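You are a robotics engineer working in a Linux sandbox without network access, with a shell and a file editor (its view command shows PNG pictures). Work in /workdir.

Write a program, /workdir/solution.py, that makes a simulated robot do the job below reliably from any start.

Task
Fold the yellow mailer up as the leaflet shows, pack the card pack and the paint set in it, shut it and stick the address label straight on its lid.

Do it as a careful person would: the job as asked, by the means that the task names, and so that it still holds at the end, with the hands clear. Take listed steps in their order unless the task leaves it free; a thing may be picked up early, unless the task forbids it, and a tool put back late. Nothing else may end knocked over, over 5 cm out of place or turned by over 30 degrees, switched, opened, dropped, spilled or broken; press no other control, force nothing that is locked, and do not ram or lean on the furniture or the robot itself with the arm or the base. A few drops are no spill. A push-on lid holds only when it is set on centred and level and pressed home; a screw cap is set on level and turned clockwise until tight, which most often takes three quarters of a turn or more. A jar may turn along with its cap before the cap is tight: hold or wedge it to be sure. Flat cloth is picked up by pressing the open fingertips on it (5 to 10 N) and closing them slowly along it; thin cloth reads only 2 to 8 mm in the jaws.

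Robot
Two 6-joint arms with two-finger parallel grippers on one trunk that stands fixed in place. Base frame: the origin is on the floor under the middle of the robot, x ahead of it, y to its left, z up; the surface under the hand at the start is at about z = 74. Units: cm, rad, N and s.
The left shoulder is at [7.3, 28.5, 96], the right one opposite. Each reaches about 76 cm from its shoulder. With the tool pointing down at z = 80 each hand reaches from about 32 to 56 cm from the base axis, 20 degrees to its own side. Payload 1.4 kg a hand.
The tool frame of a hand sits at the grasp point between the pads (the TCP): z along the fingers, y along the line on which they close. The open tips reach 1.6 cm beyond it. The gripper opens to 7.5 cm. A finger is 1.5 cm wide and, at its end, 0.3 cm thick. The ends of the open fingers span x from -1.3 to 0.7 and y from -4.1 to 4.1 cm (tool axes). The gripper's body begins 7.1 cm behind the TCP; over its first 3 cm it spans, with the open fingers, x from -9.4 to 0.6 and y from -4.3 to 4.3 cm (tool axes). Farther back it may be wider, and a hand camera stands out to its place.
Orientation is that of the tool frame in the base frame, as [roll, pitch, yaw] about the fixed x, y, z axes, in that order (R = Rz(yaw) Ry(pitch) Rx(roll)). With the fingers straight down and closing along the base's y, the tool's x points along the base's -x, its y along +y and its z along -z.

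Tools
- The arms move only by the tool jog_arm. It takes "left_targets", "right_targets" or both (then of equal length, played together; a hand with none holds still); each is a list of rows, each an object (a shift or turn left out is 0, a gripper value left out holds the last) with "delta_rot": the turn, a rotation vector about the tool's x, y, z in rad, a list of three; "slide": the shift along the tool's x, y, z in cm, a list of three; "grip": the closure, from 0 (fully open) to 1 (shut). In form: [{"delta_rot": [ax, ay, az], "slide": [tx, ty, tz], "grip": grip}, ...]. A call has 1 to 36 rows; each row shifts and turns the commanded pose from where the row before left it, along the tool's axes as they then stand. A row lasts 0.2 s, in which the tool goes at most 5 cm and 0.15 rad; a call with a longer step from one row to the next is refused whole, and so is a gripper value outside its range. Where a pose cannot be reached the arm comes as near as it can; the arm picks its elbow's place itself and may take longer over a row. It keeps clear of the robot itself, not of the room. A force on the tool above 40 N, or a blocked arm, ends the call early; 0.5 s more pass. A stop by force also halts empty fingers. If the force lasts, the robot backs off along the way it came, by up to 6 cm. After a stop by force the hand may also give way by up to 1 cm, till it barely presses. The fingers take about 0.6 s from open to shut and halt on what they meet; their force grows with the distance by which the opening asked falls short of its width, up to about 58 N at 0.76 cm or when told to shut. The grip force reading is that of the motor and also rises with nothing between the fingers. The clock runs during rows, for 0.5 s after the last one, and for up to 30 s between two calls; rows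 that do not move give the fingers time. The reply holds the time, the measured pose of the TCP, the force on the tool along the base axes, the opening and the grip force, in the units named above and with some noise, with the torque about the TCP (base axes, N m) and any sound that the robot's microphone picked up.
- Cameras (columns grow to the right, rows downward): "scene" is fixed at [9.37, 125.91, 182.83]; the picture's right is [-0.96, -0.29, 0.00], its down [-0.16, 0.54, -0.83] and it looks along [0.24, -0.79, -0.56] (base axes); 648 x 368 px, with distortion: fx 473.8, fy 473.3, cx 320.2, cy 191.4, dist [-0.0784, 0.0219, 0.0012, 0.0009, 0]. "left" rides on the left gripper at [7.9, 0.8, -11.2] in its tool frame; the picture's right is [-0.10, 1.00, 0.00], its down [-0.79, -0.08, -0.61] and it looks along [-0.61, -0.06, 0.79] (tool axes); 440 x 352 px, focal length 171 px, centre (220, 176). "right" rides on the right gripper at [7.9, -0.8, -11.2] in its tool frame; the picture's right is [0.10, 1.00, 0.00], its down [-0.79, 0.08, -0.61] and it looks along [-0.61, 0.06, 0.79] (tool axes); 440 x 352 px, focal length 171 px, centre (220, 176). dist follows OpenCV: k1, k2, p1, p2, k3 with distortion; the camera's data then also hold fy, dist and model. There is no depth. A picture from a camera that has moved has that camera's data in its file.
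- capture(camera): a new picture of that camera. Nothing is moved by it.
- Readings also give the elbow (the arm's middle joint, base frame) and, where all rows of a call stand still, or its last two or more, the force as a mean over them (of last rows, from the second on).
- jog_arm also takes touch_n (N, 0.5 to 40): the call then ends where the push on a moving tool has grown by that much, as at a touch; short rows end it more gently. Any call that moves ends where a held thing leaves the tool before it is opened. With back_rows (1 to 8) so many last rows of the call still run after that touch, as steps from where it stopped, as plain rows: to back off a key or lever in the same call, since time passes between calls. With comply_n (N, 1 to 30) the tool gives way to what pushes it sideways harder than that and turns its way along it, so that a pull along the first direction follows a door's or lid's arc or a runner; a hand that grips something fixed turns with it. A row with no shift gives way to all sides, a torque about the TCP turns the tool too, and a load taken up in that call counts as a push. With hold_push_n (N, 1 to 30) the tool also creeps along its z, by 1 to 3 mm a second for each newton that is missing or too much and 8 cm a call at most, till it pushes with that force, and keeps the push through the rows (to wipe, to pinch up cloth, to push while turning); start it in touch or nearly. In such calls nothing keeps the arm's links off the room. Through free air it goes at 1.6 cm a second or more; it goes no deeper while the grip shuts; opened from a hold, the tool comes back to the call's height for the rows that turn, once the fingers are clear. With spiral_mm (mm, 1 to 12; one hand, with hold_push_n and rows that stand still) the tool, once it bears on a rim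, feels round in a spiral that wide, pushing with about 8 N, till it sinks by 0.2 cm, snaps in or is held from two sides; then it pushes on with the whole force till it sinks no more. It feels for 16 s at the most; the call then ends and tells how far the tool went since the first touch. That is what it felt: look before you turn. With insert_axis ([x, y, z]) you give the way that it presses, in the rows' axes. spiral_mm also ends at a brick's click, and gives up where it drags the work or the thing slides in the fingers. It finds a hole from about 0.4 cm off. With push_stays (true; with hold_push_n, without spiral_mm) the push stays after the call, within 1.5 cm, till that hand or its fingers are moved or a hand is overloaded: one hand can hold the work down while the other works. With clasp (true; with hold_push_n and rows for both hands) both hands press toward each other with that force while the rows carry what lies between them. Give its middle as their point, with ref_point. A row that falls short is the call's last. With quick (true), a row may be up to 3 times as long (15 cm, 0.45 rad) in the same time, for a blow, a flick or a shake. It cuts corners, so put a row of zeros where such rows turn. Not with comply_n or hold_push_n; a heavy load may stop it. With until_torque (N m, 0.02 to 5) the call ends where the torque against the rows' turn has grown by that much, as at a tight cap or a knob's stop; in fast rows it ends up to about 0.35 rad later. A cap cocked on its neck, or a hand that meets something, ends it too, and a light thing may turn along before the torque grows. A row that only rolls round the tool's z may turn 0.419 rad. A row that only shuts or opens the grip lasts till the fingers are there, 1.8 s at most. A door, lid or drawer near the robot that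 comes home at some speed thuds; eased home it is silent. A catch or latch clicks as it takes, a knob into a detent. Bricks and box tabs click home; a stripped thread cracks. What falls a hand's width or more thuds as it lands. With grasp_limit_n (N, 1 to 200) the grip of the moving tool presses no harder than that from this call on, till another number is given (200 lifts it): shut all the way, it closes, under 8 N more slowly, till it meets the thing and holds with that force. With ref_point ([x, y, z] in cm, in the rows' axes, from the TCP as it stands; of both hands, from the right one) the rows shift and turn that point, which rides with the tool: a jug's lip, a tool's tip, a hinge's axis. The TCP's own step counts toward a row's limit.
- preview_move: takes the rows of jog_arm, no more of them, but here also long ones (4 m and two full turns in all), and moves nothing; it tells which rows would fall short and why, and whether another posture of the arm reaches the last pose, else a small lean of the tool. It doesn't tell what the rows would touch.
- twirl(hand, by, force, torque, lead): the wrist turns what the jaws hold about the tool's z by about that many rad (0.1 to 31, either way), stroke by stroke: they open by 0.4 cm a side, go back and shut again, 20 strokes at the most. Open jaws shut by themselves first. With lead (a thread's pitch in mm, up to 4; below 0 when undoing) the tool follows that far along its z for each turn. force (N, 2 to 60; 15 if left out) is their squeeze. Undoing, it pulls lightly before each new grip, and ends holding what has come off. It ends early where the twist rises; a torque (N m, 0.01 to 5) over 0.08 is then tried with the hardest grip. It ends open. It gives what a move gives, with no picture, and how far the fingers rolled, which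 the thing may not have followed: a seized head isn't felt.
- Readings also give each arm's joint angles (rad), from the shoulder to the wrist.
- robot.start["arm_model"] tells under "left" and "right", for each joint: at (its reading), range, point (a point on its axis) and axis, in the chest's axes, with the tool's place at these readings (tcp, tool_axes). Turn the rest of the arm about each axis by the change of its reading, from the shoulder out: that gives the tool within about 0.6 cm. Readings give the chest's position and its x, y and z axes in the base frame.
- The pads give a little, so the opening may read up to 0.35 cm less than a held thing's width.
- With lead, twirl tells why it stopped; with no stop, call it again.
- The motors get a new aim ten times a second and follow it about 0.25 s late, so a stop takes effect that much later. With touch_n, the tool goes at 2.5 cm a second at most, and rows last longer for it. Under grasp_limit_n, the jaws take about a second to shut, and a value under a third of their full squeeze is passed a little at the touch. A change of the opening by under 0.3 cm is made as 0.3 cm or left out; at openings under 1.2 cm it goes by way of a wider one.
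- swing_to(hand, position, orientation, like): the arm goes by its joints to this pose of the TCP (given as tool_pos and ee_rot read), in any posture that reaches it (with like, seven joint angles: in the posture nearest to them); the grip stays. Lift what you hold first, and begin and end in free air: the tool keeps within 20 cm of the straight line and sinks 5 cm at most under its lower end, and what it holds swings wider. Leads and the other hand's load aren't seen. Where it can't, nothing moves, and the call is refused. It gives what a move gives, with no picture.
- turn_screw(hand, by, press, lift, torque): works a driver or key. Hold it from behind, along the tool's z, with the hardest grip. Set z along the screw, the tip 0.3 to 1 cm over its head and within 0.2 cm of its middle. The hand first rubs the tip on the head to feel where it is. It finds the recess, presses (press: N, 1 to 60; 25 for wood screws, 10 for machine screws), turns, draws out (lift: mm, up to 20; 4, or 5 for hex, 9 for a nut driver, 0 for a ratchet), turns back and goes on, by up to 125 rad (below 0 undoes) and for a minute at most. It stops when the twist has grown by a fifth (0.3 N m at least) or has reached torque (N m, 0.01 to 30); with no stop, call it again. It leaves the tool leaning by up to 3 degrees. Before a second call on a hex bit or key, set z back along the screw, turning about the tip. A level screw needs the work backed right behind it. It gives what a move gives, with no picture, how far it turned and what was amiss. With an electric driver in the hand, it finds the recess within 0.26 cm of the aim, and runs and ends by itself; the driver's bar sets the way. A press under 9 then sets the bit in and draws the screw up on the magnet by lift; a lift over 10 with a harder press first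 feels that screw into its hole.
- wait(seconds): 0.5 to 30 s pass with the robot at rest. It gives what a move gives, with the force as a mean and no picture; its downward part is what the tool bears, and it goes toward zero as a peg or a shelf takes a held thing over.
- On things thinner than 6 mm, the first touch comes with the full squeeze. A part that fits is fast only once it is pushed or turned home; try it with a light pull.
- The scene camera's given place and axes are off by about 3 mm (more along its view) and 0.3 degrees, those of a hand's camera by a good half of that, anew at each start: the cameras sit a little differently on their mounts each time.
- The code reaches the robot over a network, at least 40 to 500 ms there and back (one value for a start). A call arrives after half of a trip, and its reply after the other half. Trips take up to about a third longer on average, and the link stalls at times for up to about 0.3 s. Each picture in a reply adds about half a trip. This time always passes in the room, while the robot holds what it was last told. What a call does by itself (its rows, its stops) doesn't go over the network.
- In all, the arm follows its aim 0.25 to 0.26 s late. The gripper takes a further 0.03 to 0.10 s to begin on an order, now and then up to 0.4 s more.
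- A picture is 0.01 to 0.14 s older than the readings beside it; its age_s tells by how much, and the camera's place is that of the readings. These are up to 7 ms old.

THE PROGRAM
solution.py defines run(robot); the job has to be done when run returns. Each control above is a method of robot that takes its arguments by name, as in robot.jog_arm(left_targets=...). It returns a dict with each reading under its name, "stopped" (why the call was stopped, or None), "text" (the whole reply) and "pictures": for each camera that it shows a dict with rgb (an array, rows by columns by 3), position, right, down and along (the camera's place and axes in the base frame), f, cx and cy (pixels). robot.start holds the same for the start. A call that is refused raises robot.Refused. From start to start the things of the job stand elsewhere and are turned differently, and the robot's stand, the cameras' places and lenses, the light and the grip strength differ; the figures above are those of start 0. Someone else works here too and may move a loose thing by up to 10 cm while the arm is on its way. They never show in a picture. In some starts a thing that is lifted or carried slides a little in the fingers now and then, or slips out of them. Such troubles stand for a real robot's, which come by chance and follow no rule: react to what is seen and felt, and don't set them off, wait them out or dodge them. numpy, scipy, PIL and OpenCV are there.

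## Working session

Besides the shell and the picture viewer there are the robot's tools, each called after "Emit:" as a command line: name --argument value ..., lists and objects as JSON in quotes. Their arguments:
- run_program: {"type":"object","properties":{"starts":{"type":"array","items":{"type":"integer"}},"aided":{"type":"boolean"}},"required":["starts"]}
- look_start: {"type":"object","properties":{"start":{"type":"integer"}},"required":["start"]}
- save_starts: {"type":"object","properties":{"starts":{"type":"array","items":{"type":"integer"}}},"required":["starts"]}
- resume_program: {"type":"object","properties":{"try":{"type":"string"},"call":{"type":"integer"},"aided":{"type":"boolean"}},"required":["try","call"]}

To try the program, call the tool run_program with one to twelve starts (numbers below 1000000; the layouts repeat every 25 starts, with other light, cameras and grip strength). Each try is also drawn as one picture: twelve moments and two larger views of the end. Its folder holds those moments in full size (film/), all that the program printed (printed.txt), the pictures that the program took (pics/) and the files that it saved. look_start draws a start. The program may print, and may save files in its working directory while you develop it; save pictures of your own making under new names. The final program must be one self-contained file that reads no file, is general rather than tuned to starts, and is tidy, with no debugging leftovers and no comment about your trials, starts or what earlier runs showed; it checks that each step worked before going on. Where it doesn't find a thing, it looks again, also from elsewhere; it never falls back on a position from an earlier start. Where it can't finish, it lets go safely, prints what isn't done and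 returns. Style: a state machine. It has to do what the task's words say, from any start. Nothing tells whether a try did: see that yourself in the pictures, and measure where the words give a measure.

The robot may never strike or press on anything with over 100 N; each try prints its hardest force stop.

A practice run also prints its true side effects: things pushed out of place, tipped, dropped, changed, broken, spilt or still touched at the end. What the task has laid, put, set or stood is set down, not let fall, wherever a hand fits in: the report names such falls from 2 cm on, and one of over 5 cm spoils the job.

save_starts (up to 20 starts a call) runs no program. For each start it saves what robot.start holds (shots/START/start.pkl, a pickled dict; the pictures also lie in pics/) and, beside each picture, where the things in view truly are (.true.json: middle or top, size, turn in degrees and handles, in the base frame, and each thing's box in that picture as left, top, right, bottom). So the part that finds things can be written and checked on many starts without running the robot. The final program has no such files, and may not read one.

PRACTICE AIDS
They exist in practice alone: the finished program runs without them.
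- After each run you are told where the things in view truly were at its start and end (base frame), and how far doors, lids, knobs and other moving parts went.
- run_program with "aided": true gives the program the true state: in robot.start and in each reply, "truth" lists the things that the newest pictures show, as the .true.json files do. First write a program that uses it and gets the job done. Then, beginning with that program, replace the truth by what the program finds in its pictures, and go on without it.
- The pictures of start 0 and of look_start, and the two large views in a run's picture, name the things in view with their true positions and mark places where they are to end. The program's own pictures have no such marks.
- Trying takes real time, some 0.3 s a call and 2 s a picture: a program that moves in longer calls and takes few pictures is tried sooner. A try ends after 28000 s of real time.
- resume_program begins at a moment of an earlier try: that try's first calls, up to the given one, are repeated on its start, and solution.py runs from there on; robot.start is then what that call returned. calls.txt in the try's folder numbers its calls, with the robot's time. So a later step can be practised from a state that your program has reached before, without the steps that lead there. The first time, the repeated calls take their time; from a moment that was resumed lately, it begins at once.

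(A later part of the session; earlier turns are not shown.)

```bash
cd /workdir; wc -l src/*.py; cat src/g_job.py
```

```text
   324 src/a_geo.py
   305 src/b_arm.py
   383 src/c_see.py
   101 src/c_spot.py
   221 src/c_watch.py
   491 src/d_fold.py
   149 src/e_pack.py
   104 src/f_label.py
   432 src/g_job.py
  2510 total


# ---------------------------------------------------------------- the job

RIGHT, LEFT = 1, -1
FIRST, SECOND = 1, -1
ROOMY, DRAG_EFFORT, IMPOSSIBLE = 4, 4, 1000
HANDLES = ['front', *product(('inner', 'back ear'), (RIGHT, LEFT))]


class Job(Labeller):
    """The states of the job. Each does nothing that is done already, and raises Trouble if it did not work."""

    first = RIGHT

    def angle(self, name):
        return self.mailer.angles[name]

    def hand_at(self, side):
        """The hand next to a side of the mailer."""
        return self.hands[-side]

    def park_both(self):
        for hand in sorted(self.hands.values(), key=lambda hand: -hand.pose[2, 3]):
            self.park(hand)

    # -- getting ready

    def find_mailer(self):
        self.park_both()
        views = [self.view(self.shoot(hand)) for hand in self.hands.values()] + [self.scene_view()]
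        self.mailer = search(views, Mailer(np.eye(4)), list(product((30, 40, 50), (-15, -5, 5, 15))), range(0, 360, 20))
        shapes = apply(self.mailer.frames, CORNERS)
        self.expect(silhouette(views, self.mailer) > 0.3 * sum(view.total(view.clear, shapes) for view in views) + 500,
               'the flat mailer is not to be seen')

    def calibrate(self):
        """Picture the flat mailer from high up, map the table, then go on from lower down."""
        shots = [self.shoot(hand) for hand in self.hands.values()]
        for count, height, passes in ((3, 14, (True, False)), (7, 5, (True, False))):
            for hand in self.hands.values():
                self.tour(hand, count, height, shots)
            shots += [self.shoot(hand) for hand in self.hands.values()]
            self.expect(self.fit_arms(shots, passes) > 0.8, 'the mailer moved while it was being measured')
            self.survey()
            self.park_both()

    def place_mailer(self, phase):
        """Drag the mailer to where the states of a phase have most room, unless they have enough where it is."""
        if self.angle('lid') > 45:
            return
        stay = Rehearsal(self, self.mailer.place).effort(phase)
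        if stay < ROOMY:
            return
        efforts = [(stay - DRAG_EFFORT, None)]
        for place in self.work_places():
            efforts.append((Rehearsal(self, place).effort(phase), place))
            if sum(effort < IMPOSSIBLE for effort, _ in efforts) > 4:
                break
        least, goal = min(efforts, key=lambda pair: pair[0])
        if goal is None:
            return
        for attempt in range(1, 9):
            self.free_hands()
            self.drag(self.slide_path(goal))
            miss = max(distance(self.mailer.place, goal) / vec(1, 0.05))
            if miss < 0.9 or miss < 3.5 and Rehearsal(self, self.mailer.place).effort(phase) < least + 1.5 * attempt:
                return
        raise Trouble('the mailer does not follow')

    def drag(self, path):
        """Pull the mailer along a path by the flap that serves best."""
        costs = {}
        for name in HANDLES:
            flat = self.angle(name) < FLIPPED - 4
            if name in self.locked and name != 'front' or flat and not self.imagine(self.mailer, self.plan_flip, name):
                continue
            way = self.imagine(self.mailer.but({name: FLIPPED}) if flat else self.mailer, self.plan_drag, name, path)
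            if way:
                costs[name] = way.cost + 0.7 * flat
                if costs[name] < 3:
                    break
        self.expect(costs, 'no flap to drag the mailer by')
        name = min(costs, key=costs.get)
        self.loosen(name)
        way = self.plan_drag(name, path)
        self.pinch(name, way)
        self.lead(way.hand, way.settings[-1], press=1)
        self.relax(way.hand, [name], 1)
        self.let_go(way.hand)
        self.look(thorough=True)

    # -- folding

    def loosen(self, name):
        """Get a flap's edge off the table."""
        if self.angle(name) < FLIPPED - 4:
            way = self.plan_flip(name)
            self.arrive(way)
            for dip in (5.5, 8, 4, 10):
                self.flip(name, way, dip)
                self.look(thorough=True)
                if self.angle(name) >= FLIPPED - 4:
                    return
            raise Trouble('a flap does not come off the table')

    def crease(self, name):
        """Bend a flap well past upright, so that it stays half up."""
        if self.angle(name) < 50:
            self.loosen(name)
            goals = (120, 110, 100) if name == 'front' else (140, 132, 124, 116)
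            way = self.plan_pinch(name, self.hands.values(), ALONG[kind(name)][:2 + (name != 'front')],
                               [[{name: angle}] for angle in goals])
            self.pinch(name, way)
            self.lead(way.hand, way.settings[-1], press=5.5)
            self.relax(way.hand, [name], 3)
            self.let_go(way.hand)
            self.look(thorough=True)
            self.expect(self.angle(name) > 42, 'a flap has not taken its crease')

    def push_up(self, name, side, angle, spot, wanted, usual):
        """Sweep a flap round until it stays at the wanted angle, or nearly; `usual` is where a sweep leaves it."""
        hand = self.hand_at(side)
        for _ in range(2):
            if self.angle(name) < wanted and name not in self.locked:
                self.sweep(name, self.steadied(hand, self.plan_sweep, name, hand, angle, spot), usual)
                self.look(thorough=True)
        self.expect(self.angle(name) > wanted - 8, 'a flap does not stay up')

    def stand_front(self):
        """Also settles which side is folded first: the one that leaves the nearer hand to hoist the back wall."""
        if self.angle(('front ear', self.first)) < 25:
            self.first = RIGHT if apply(self.mailer.place, 9 * Y)[1] > 0 else LEFT
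            self.push_up('front', self.first, 168, (-4 * self.first, 4.8), 82, 84)

    def fold_ears(self, which):
        side = which * self.first
        if self.angle(('outer', side)) < 35:
            self.push_up(('front ear', side), side, 148, (-1.6 * side, 4), 79, 87)
            self.push_up(('back ear', side), side, 152, (0, 4), 80, 87)

    def raise_side(self, which):
        side = which * self.first
        hand, outer, inner = self.hand_at(side), ('outer', side), ('inner', side)
        if self.angle(outer) < 35:
            stories = [[{outer: 48, inner: angle - 48}, {outer: 96, inner: angle - 96}] for angle in (120, 108, 96)]
            way = self.steadied(hand, self.plan_pinch, inner, [hand], (0, 2, -2), stories, 2.4, side * vec(0, 12, 25, 35, 45))
            self.pinch(inner, way)
            self.lead(hand, way.settings[-1])
            self.relax(hand, [outer, inner])
            self.let_go(hand)
            self.look(thorough=True)
            self.expect(self.angle(outer) >= 35, 'a side wall does not stay up')

    def plan_hoist(self, side):
        """A pinch on a back ear that raises the back wall by a stage, or from half way up to the top."""
        now = self.angle('back')
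        goals = [95] if now > 15 else []
        goals += [angle for angle in (87, 79, 71, 62, 54) if (now + 15) / 0.58 < angle < now + 65]
        return self.plan_pinch(('back ear', side), [self.hand_at(side)], (side, 0), [[{'back': angle}] for angle in goals],
                               2.8, -side * vec(0, 10, 20, 30, 40, 50))

    def raise_back(self):
        """One hand holds the front wall upright; the other hoists the back wall by its ear, and keeps hold."""
        if self.locked:
            return
        side = -self.first
        hand, helper, ear = self.hand_at(side), self.hand_at(-side), ('back ear', side)
        self.lift_off(hand)
        brace = self.plan_pinch('front', [helper], [5 * side], [[{'front': 89}]], 2.4, side * vec(15, 25))
        self.pinch('front', brace)
        self.lead(helper, brace.settings[-1], press=3)
        self.lead(helper, [{}], press=10)
        for _ in range(6):
            way = self.plan_hoist(side)
            self.pinch(ear, way)
            if way.settings[-1][0]['back'] > 90:
                break
            self.lead(hand, way.settings[-1], press=3)
            self.relax(hand, ['back', ear], 2)
            self.let_go(hand)
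            self.look(thorough=True)
        else:
            raise Trouble('the back wall does not come up')
        self.lead(hand, [{}], press=4)
        self.relax(helper, ['front'], 2)
        self.let_go(helper)
        self.park(helper)
        self.lead(hand, way.settings[-1], press=4)
        self.lead(hand, [{'back': 97}], press=9)
        self.mailer = self.mailer.but({'back': 90})

    def roll_side(self, which):
        """Roll a side wall over its ears and click its tabs home; the other hand holds the back wall or the other side."""
        side = which * self.first
        hand, helper = self.hand_at(side), self.hand_at(-side)
        if ('outer', side) in self.locked:
            return
        if which == FIRST:
            self.lead(helper, [{'back': 88}], press=9)
        plan = self.plan_roll if which == FIRST else partial(self.steadied, hand, self.plan_roll)
        self.roll(side, plan(hand, side))
        if which == FIRST:
            self.jaws(hand, 1.5)
            self.lead(helper, [{'back': 97}], press=9)
        self.seat(hand, side)
        parts = ['front', 'back', *product(SIDE_PARTS, [side])]
        self.locked.update(parts)
        self.mailer = self.mailer.but(dict.fromkeys(parts, 90))
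        (self.let_go if which == FIRST else self.lift_off)(helper)
        M = self.over_wall(side, 0.9, 1, 3.5)
        self.move(hand, Target(M, 1.8), loose=True)
        self.hold(hand, M, 5)
        if which == SECOND:
            self.lift_off(hand)
        self.look(thorough=True)

    # -- packing, shutting and labelling

    def in_box(self, name, M):
        return np.all(np.abs(apply(inv(self.mailer.place) @ M, solid(SIZES[name]))[:, :2]) < (9.2, 6.4))

    def pack(self, name):
        if name in self.aboard:
            return
        self.confirm(name)
        if not self.in_box(name, self.things[name]):
            way = self.plan_pack(name)
            self.pick(name, way)
            self.stow(name, way.hand, way.settings[1])
            self.look(thorough=True)
            self.confirm(name)
            self.expect(self.in_box(name, self.things[name]), 'the %s is not in the box' % name)
        self.aboard[name] = inv(self.mailer.place) @ self.things.pop(name)
        self.obstacles.pop(name, None)
        self.astray.discard(name)

    def fold_wing(self, side):
        self.push_up(('wing', side), side, 156, (side, 4), 86, 93)
        self.lift_off(self.hand_at(-side))

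    def fold_tuck(self):
        if self.angle('tuck') < 45:
            self.crease_tuck(self.plan_tuck())
            self.look(thorough=True)
            self.expect(self.angle('tuck') > 40, 'the tuck flap has not taken its crease')

    def shut_lid(self):
        if self.angle('lid') < 82:
            self.shut(self.plan_shut())
            self.park_both()
            self.look(thorough=True)
            self.expect(self.angle('lid') >= 82, 'the lid does not stay shut')
        self.locked.update(NAMES)
        self.mailer = self.seen = self.mailer.but({'lid': 90, 'tuck': 90})

    def stick_label(self):
        if 'label' in self.aboard:
            return
        if not self.carried:
            self.confirm('label')
            if not self.on_lid(self.things['label']):
                self.peel(self.plan_peel())
        if self.carried:
            self.lay()
            self.look()
            self.confirm('label')
        self.expect(self.on_lid(self.things['label']), 'the label is not on the lid')
        self.astray.discard('label')
        self.aboard['label'] = inv(self.mailer.place) @ self.things.pop('label')

    def on_lid(self, M):
        return distance(M, self.label_spot())[0] < 5

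    def press_label(self):
        self.rub(self.plan_rub())
        self.park_both()
        self.things['label'] = self.mailer.place @ self.aboard.pop('label')
        self.look()
        self.stick_label()

    # -- after trouble

    def free_hands(self):
        """Put back goods that are carried, let go of the mailer and park."""
        for hand, (name, grip, source) in list(self.carried.items()):
            if name in GOODS and hand.opening > 3:
                with suppress(Trouble):
                    self.travel(hand, shifted(source, 3.5 * Z))
                    self.set_down(hand, source, grip)
            if name in GOODS and hand in self.carried:
                self.hand_over(hand)
            if name in self.things:
                self.astray.add(name)
        for hand in sorted(self.hands.values(), key=lambda hand: hand.busy is not None):
            if hand.busy not in (None, True):
                held = hand.busy[0]
                self.mailer = self.mailer.but({name: self.rests[name] for name in (held, PANELS[held][0])})
            M, hand.busy = hand.pose, None
            if M[2, 3] < TABLE + 24 and distance(M, hand.parking)[0] > 2 and hand not in self.carried:
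                gape = Target(M, min(hand.opening + 2.5, OPEN))
                with suppress(Trouble):
                    self.move(hand, Target(M, hand.opening), gape, gape, loose=True, grasp_limit_n=200)
                    self.withdraw(hand, M)
        self.park_both()

    def recover(self):
        self.free_hands()
        if self.table_edge:
            self.locked.discard('lid')
            self.doubts = np.maximum(self.doubts, 12)
            self.look(thorough=True)
            if self.astray:
                for name in list(self.things):
                    self.seek(name, self.things[name])


class Rehearsal(Job):
    """The job in thought, with the mailer in some place: every move goes as planned."""

    def __init__(self, job, place):
        vars(self).update(deepcopy({**vars(job), 'robot': None, 'views': []}))
        self.costs = [0]
        if place is not job.mailer.place:
            self.mailer = job.mailer.but({'place': place})
            for hand in self.hands.values():
                hand.busy = None

    def effort(self, phase):
        """How cramped the states of a phase are; very much so for each that cannot be reached."""
        for done, (action, *arguments) in enumerate(phase.values()):
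            try:
                action(self, *arguments)
            except Trouble:
                return IMPOSSIBLE * (len(phase) - done) + DRAG_EFFORT
        return np.sum(np.maximum(np.subtract(self.costs, 1.5), 0) ** 2)

    def choose(self, *arguments, **options):
        way = super().choose(*arguments, **options)
        self.costs.append(way.cost)
        return way

    def move(self, hand, *targets, **options):
        hand.target = hand.line(targets[-1:], np.inf, np.inf)[-1]
        hand.opening = max(hand.target.opening, CARD)

    def travel(self, hand, goal, opening=None):
        self.move(hand, Target(goal, opening))

    def notice(self, name, expected=None):
        return expected, True

    def skip(self, *arguments, **options):
        pass

    expect = play = jaws = wait = settle = look = confirm = seat = skip


# The states, phase by phase. After trouble the machine goes back to the start of the phase.
PHASES = {
    'get ready': {
        'find the mailer': (Job.find_mailer,),
        'calibrate the arms': (Job.calibrate,)},
    'crease': {
        'crease the front wall': (Job.crease, 'front'),
        'crease the right back ear': (Job.crease, ('back ear', RIGHT)),
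        'crease the left back ear': (Job.crease, ('back ear', LEFT)),
        'crease the right inner wall': (Job.crease, ('inner', RIGHT)),
        'crease the left inner wall': (Job.crease, ('inner', LEFT))},
    'fold the first side': {
        'stand the front wall up': (Job.stand_front,),
        'fold the first ears in': (Job.fold_ears, FIRST),
        'raise the first side wall': (Job.raise_side, FIRST),
        'raise the back wall': (Job.raise_back,),
        'roll the first side wall over': (Job.roll_side, FIRST)},
    'fold the second side': {
        'fold the second ears in': (Job.fold_ears, SECOND),
        'raise the second side wall': (Job.raise_side, SECOND),
        'roll the second side wall over': (Job.roll_side, SECOND)},
    'pack': {
        'pack the card pack': (Job.pack, 'card pack'),
        'pack the paint set': (Job.pack, 'paint set')},
    'finish': {
        'fold the right wing': (Job.fold_wing, RIGHT),
        'fold the left wing': (Job.fold_wing, LEFT),
        'fold the tuck flap': (Job.fold_tuck,),
        'shut the lid': (Job.shut_lid,),
        'stick the label on': (Job.stick_label,),
        'press the label down': (Job.press_label,)}}
TRIES = 5


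def state_table():
    """state: (action and its arguments, next state, state after trouble)."""
    rows = []
    for title, phase in PHASES.items():
        states = {'make room to ' + title: (Job.place_mailer, phase), **phase} if rows else phase
        rows += [(state, action, next(iter(states))) for state, action in states.items()]
    return {state: (action, after[0], back) for (state, action, back), after in zip(rows, rows[1:] + [[None]])}


STATES = state_table()


def work(job, state):
    """Run the machine from a state on. Gives the state that it had to give up in, if any."""
    failures, troubled = Counter(), False
    while state:
        (action, *arguments), onward, back = STATES[state]
        try:
            if troubled:
                job.recover()
            action(job, *arguments)
            state, troubled = onward, False
        except (Trouble, job.robot.Refused) as error:
            print('Could not %s: %s.' % (state, error))
            failures[state] += 1
            if failures[state] >= TRIES:
                return state
            state, troubled = back, True
    return None


def run(robot):
    job, order = Job(robot), list(STATES)
    stuck = work(job, order[0])
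    if stuck:
        with suppress(Trouble, robot.Refused):
            job.free_hands()
        print('Not done: %s.' % ', '.join(order[order.index(stuck):]))
    else:
        print('The mailer is folded, packed, shut and labelled.')
```

```bash
cd /workdir; cat src/b_arm.py
```

```text
# ---------------------------------------------------------------- moving

class Trouble(Exception):
    """A step could not be done as planned; the job looks again and retries."""


class NoRoom(Trouble):
    """The arms cannot do a step with the mailer where it is."""


# A true tool pose, the jaws' opening, and the force and moment to exert there.
Target = namedtuple('Target', 'pose opening push', defaults=(None, np.zeros(6)))
USUAL_ERRORS = np.r_[np.zeros(18), 0, 0.001, -0.0005, 0.009, 0.013, 0.006]


def pressing(M, opening, force, side=0.0):
    """Target that exerts a force with the fingertips, `side` cm off the middle."""
    lever = M[:3, :3] @ vec(0, side, TIP) / 100
    return Target(M, opening, np.r_[force, np.cross(lever, force)])


class Hand:
    """One arm: its readings, its calibration and what it was last told."""

    def __init__(self, side, reply):
        self.side, self.name = side, 'left' if side > 0 else 'right'
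        self.errors = USUAL_ERRORS.copy()
        self.parking = pose(aim(vec(0.15, -0.25 * side, -1), vec(-1, 0.8 * side, 0)), (31, 30 * side, 95))
        self.busy = None
        self.cargo = np.zeros((0, 4))
        self.update(reply)
        self.rebase()
        self.mount = inv(self.read) @ camera_of(reply['pictures'][self.name])

    def update(self, reply):
        R = Rotation.from_euler('xyz', reply[self.name + '_ee_rot']).as_matrix()
        self.read = pose(R, reply[self.name + '_tool_pos'])
        self.q = inverse(self.side, self.read)[0]
        self.opening = reply[self.name + '_opening']

    def rebase(self):
        """Take the measured pose as the commanded one, as the robot does after a stop."""
        self.commanded, self.commanded_q, self.wanted_q = self.read, self.q, self.q
        self.lead, self.trim, self.checks = np.zeros(6), np.zeros(6), 0
        self.target = Target(self.pose, self.opening)

    def check(self):
        """In free air the readings show what is commanded, which a stop leaves a little uncertain."""
        self.checks += 1
        self.commanded = blend(self.commanded, chain(self.side, self.q + self.lead)[0], max(1 / self.checks, 0.15))
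        self.commanded_q = inverse(self.side, self.commanded)[0]

    @property
    def load(self):
        """Joint torques beyond friction."""
        lag = self.commanded_q - self.q
        return (lag - np.clip(lag, -FRICTION, FRICTION)) * STIFFNESS

    @property
    def pose(self):
        return true_pose(self.side, self.q, self.errors, self.load)

    def tip(self, side=0):
        return apply(self.pose, (0, side * self.opening / 2, TIP))

    def joints_for(self, M):
        """The joint readings at which the tool truly has this pose."""
        read = M
        for _ in range(3):
            q, _ = inverse(self.side, read)
            read = chain(self.side, q)[0] @ inv(true_pose(self.side, q, self.errors)) @ M
        return inverse(self.side, read)[0]

    def room(self, M):
        """How far poses are from the arm's limits, in a measure like centimetres."""
        q, slack = inverse(self.side, M)
        q = q - self.errors[:6]
        return np.minimum(20 * np.minimum(q - LIMITS[:, 0], LIMITS[:, 1] - q).min(-1), 2 * slack) - 1.2

    def balls(self, M=None):
        return arm_balls(self.side, self.target.pose if M is None else M, self.target.opening)

    def command(self, target):
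        """Pose to command for a target: ahead of it by the friction and the load."""
        q = self.joints_for(target.pose)
        self.lead = np.clip(self.lead + 3 * (q - self.wanted_q), -FRICTION, FRICTION)
        self.wanted_q, self.target = q, target
        load = torques(self.side, q, target.push[:3], target.pose[:3, 3], target.push[3:])
        q = q + self.lead + self.trim + load * (1 / STIFFNESS + self.errors[18:24])
        self.commanded_q = np.clip(q, LIMITS[:, 0] + 0.01, LIMITS[:, 1] - 0.01)
        return chain(self.side, self.commanded_q)[0]

    def line(self, targets, speed, spin):
        """Targets at even steps along straight lines."""
        steps, last = [], self.target
        for goal in targets:
            goal = goal if isinstance(goal, Target) else Target(goal)
            if goal.opening is None:
                goal = goal._replace(opening=last.opening)
            shift, angle = distance(last.pose, goal.pose)
            count = int(np.ceil(max(shift / speed, angle / spin, abs(goal.opening - last.opening) / 1.5,
                                    np.abs(goal.push - last.push).max() / (3.5 if goal.push[2] < last.push[2] else 6), 0.5)))
            for t in np.arange(1, count + 1) / count:
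                steps.append(Target(blend(last.pose, goal.pose, t), last.opening * (1 - t) + goal.opening * t,
                                    last.push * (1 - t) + goal.push * t))
            last = goal
        return steps


def block(M, size):
    """An obstacle: a box that stands on the pose M."""
    return inv(M @ pose(None, (0, 0, size[2] / 2))), vec(*size) / 2


def outside(obstacle, points):
    """Distance of points from an obstacle."""
    into, half = obstacle
    beyond = np.abs(apply(into, points)) - half
    return np.linalg.norm(np.maximum(beyond, 0), axis=-1) + np.minimum(beyond.max(-1), 0)


FIXTURES = {'table': block(flat_pose(60, 0, 0, TABLE - 10), (120, 240, 10)),
            'trunk': block(flat_pose(0, 0, 0, 60), (34.5, 87, 26.5)),
            'leaflet': block(flat_pose(78, 0, 0), (22, 200, 30)),
            'unseen': block(flat_pose(45, 0, 0), (60, 240, 9))}


class Arms:
    """Both arms, with a map of what they must keep clear of."""

    def __init__(self, robot):
        self.robot = robot
        self.hands = {side: Hand(side, robot.start) for side in (1, -1)}
        self.obstacles = dict(FIXTURES)
        self.mailer = Mailer(np.eye(4))
        self.clicks = 0
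        self.random = np.random.default_rng(0)

    def other(self, hand):
        return self.hands[-hand.side]

    def expect(self, condition, complaint):
        if not condition:
            raise Trouble(complaint)

    def take(self, reply):
        for hand in self.hands.values():
            hand.update(reply)
        self.clicks += str(reply.get('heard')).count('click')
        return reply

    def wait(self, seconds):
        return self.take(self.robot.wait(seconds=seconds))

    def play(self, paths, **options):
        """Run targets, one a row. Gives what went wrong, if anything; a push may aim beyond the arm's reach."""
        rows, short = {hand: [] for hand in paths}, False
        pressed = any(target.push.any() for hand, path in paths.items() for target in [hand.target, *path])
        for i in range(max(map(len, paths.values()))):
            goals = {hand: hand.command(path[min(i, len(path) - 1)]) for hand, path in paths.items()}
            gaps = np.array([distance(hand.commanded, M) for hand, M in goals.items()])
            count = int(np.ceil(max((gaps / (4.8, 0.145)).max(), 0.5)))
            for hand, M in goals.items():
                begin = hand.commanded
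                for t in np.arange(1, count + 1) / count:
                    step = inv(hand.commanded) @ blend(begin, M, t)
                    hand.commanded = hand.commanded @ step
                    rows[hand].append({'slide': step[:3, 3].tolist(), 'delta_rot': rotvec(step[:3, :3]).tolist(),
                                       'grip': float(np.clip(1 - hand.target.opening / OPEN, 0, 1))})
                hand.commanded = M
        for i in range(0, max(map(len, rows.values())), 36):
            batch = {hand.name + '_targets': mine[i:i + 36] for hand, mine in rows.items()}
            reply = self.take(self.robot.jog_arm(**batch, **options))
            if reply['stopped']:
                self.after_stop(paths)
                return reply['stopped']
            short = short or 'short by' in reply['text']
        return 'a pose was out of reach' if short and not pressed else None

    def after_stop(self, moving):
        """A stop cancels what both arms were told; a hand that only held something down presses anew."""
        resting = {hand: hand.target for hand in self.hands.values() if hand not in moving}
        for hand in self.hands.values():
            hand.rebase()
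        for hand, target in resting.items():
            hand.target = hand.target._replace(opening=target.opening)
            if target.push.any():
                self.play({hand: hand.line([target], 2, 0.1)})

    def move(self, hand, *targets, speed=2.0, spin=0.1, loose=False, **options):
        """Straight lines through targets. A stop is trouble, but card may slide out of `loose` jaws."""
        steps = hand.line(targets, speed, spin)
        for _ in range(4):
            stop = self.play({hand: steps}, **options)
            if not stop:
                return
            if 'left the tool' not in stop or hand.name in stop and not loose:
                break
            nearest = np.argmin([distance(hand.pose, step.pose) @ vec(1, 15) for step in steps])
            steps = hand.line(steps[min(nearest + 1, len(steps) - 1):], speed, spin)
        raise Trouble(stop)

    def jaws(self, hand, opening, **options):
        """Work the fingers and leave the arm as it is told."""
        rows = [{'grip': float(1 - opening / OPEN)}] * 2
        if self.take(self.robot.jog_arm(**{hand.name + '_targets': rows}, **options))['stopped']:
            self.after_stop([hand])
        hand.target = hand.target._replace(opening=opening)

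    def settle(self, hand, tolerance=0.12):
        """In free air, take out what is left between the tool and its target."""
        for _ in range(3):
            shift, angle = distance(hand.pose, hand.target.pose)
            if shift < tolerance and angle < 0.012:
                return
            miss = hand.wanted_q - hand.q
            lead = np.where(np.abs(miss) > 0.0015, np.sign(miss) * FRICTION, hand.lead)
            hand.trim = np.clip(hand.trim + 0.8 * miss * (lead * hand.lead > 0), -0.02, 0.02)
            hand.lead = lead
            self.move(hand, hand.target)

    # -- clearance and routes

    def clearance(self, hand, poses, opening, frames, touching=(), partner=None):
        """For each pose, the least gap of an arm from the room, the mailer's panels and the other arm.

        The fingers may meet whatever `touching` names; the table stands for flat panels, too."""
        centres = np.concatenate([arm_balls(hand.side, poses, opening), apply(poses, hand.cargo[:, :3])], 1)
        radii = np.r_[RADII, hand.cargo[:, 3]]
        gaps = panel_gaps(frames, centres) - radii
        met = np.array([name in touching for name in NAMES]) | ('table' in touching) & (frames[..., 2, 2] > 0.995)
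        gaps[..., :FINGERS] += 99 * met[..., None]
        gaps = [gaps.min((1, 2))]
        for name, obstacle in self.obstacles.items():
            gaps.append((outside(obstacle, centres) - radii)[:, FINGERS * (name in touching):].min(1))
        if partner is not None:
            apart = cdist(centres.reshape(-1, 3), partner.reshape(-1, 3)) - np.resize(RADII, partner.size // 3)
            gaps.append((apart.min(1).reshape(len(poses), -1) - radii).min(1) - 1)
        return np.min(gaps, axis=0)

    def route(self, hand, goal, opening):
        """A path of poses to the goal that is straight in the joints between a few waypoints."""
        begin, side = hand.target.pose, hand.side
        gaps = partial(self.clearance, hand, opening=max(opening, hand.target.opening),
                       frames=self.mailer.frames, partner=self.other(hand).balls())
        ends = np.array([begin, goal])
        tight = gaps(ends)

        def leg(a, b):
            count = int(np.ceil(max(np.abs((b - a) * (50, 50, 40, 32, 28, 22)).sum() / 4.5, 1)))
            poses = chain(side, np.linspace(a, b, count + 1)[1:])[0]
            need = (tight - 0.3 + 0.15 * cdist(poses[:, :3, 3], ends[:, :3, 3])).min(1)
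            return list(poses) if np.all(gaps(poses) >= np.minimum(need, 2.0)) else None

        draw, rest, joints = self.random.uniform, vec(0.1, 0.1, 1.4, 1.2, 1.57, 0), inverse(side, ends)[0]
        low, high = np.minimum(LIMITS[:, 0] + 0.12, joints.min(0)), np.maximum(LIMITS[:, 1] - 0.12, joints.max(0))
        for attempt in range(500):
            lifts = np.maximum(draw(-0.3, 1, 3), 0) * min(attempt / (1 + len(hand.cargo)), 15)
            stops = [inverse(side, shifted(M, lift * Z))[0] for M, lift in zip(ends, lifts)]
            middle = stops[0] + (stops[1] - stops[0]) * draw(0.2, 0.8)
            if attempt % 3 == 1:
                stops.insert(1, inverse(side, shifted(chain(side, middle)[0], (draw(-16, 2), draw(-6, 6), lifts[2])))[0])
            elif attempt % 3 == 2 and attempt > 12 * (1 + len(hand.cargo)):
                stops.insert(1, middle + (rest - middle) * draw(0, 1.2, 6))
            stops = [joints[0], *np.clip(stops, low, high), joints[1]]
            path = []
            for a, b in zip(stops, stops[1:]):
                poses = leg(a, b)
                if poses is None:
                    break
                path += poses
            else:
                return path
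        raise Trouble('no free way for the %s hand' % hand.name)

    def travel(self, hand, goal, opening=None):
        """Go through free air to a pose."""
        opening = hand.target.opening if opening is None else opening
        path, kept = self.route(hand, goal, opening), [hand.target.pose]
        for M, after in zip(path, path[1:]):
            shift, angle = distance(kept[-1], after)
            if shift > 4.3 or angle > 0.125:
                kept.append(M)
        hand.trim = np.zeros(6)
        self.move(hand, *kept[1:3], *(Target(M, opening) for M in kept[3:] + [goal]), speed=4.5, spin=0.135)
        if not len(hand.cargo):
            hand.check()

    def park(self, hand):
        if distance(hand.target.pose, hand.parking)[0] > 1:
            self.travel(hand, hand.parking, 0)

    def leeway(self, hand, poses, opening, mailer):
        """How far poses are from the arm's limits and from all that is not between or under the fingers."""
        touching = [*NAMES, *self.obstacles.keys() - {'trunk'}]
        return np.minimum(hand.room(poses), self.clearance(hand, poses, opening, mailer.frames, touching, self.other(hand).balls()))

    def withdraw(self, hand, M):
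        """Draw the fingers back along themselves, and upward where the arm cannot go that far."""
        backs, merits = (7, 5, 3.2, 1.5), (0.3, 0.2, 0.1, -0.9)
        ways = np.array([(back_off(M, min(by, 3)), shifted(back_off(M, by), (7 - by) * Z)) for by in backs])
        rooms = self.leeway(hand, ways.reshape(-1, 4, 4), hand.target.opening, self.mailer).reshape(-1, 2).min(1)
        self.move(hand, *ways[np.argmax(np.minimum(rooms, 0) + merits)], loose=True)
```

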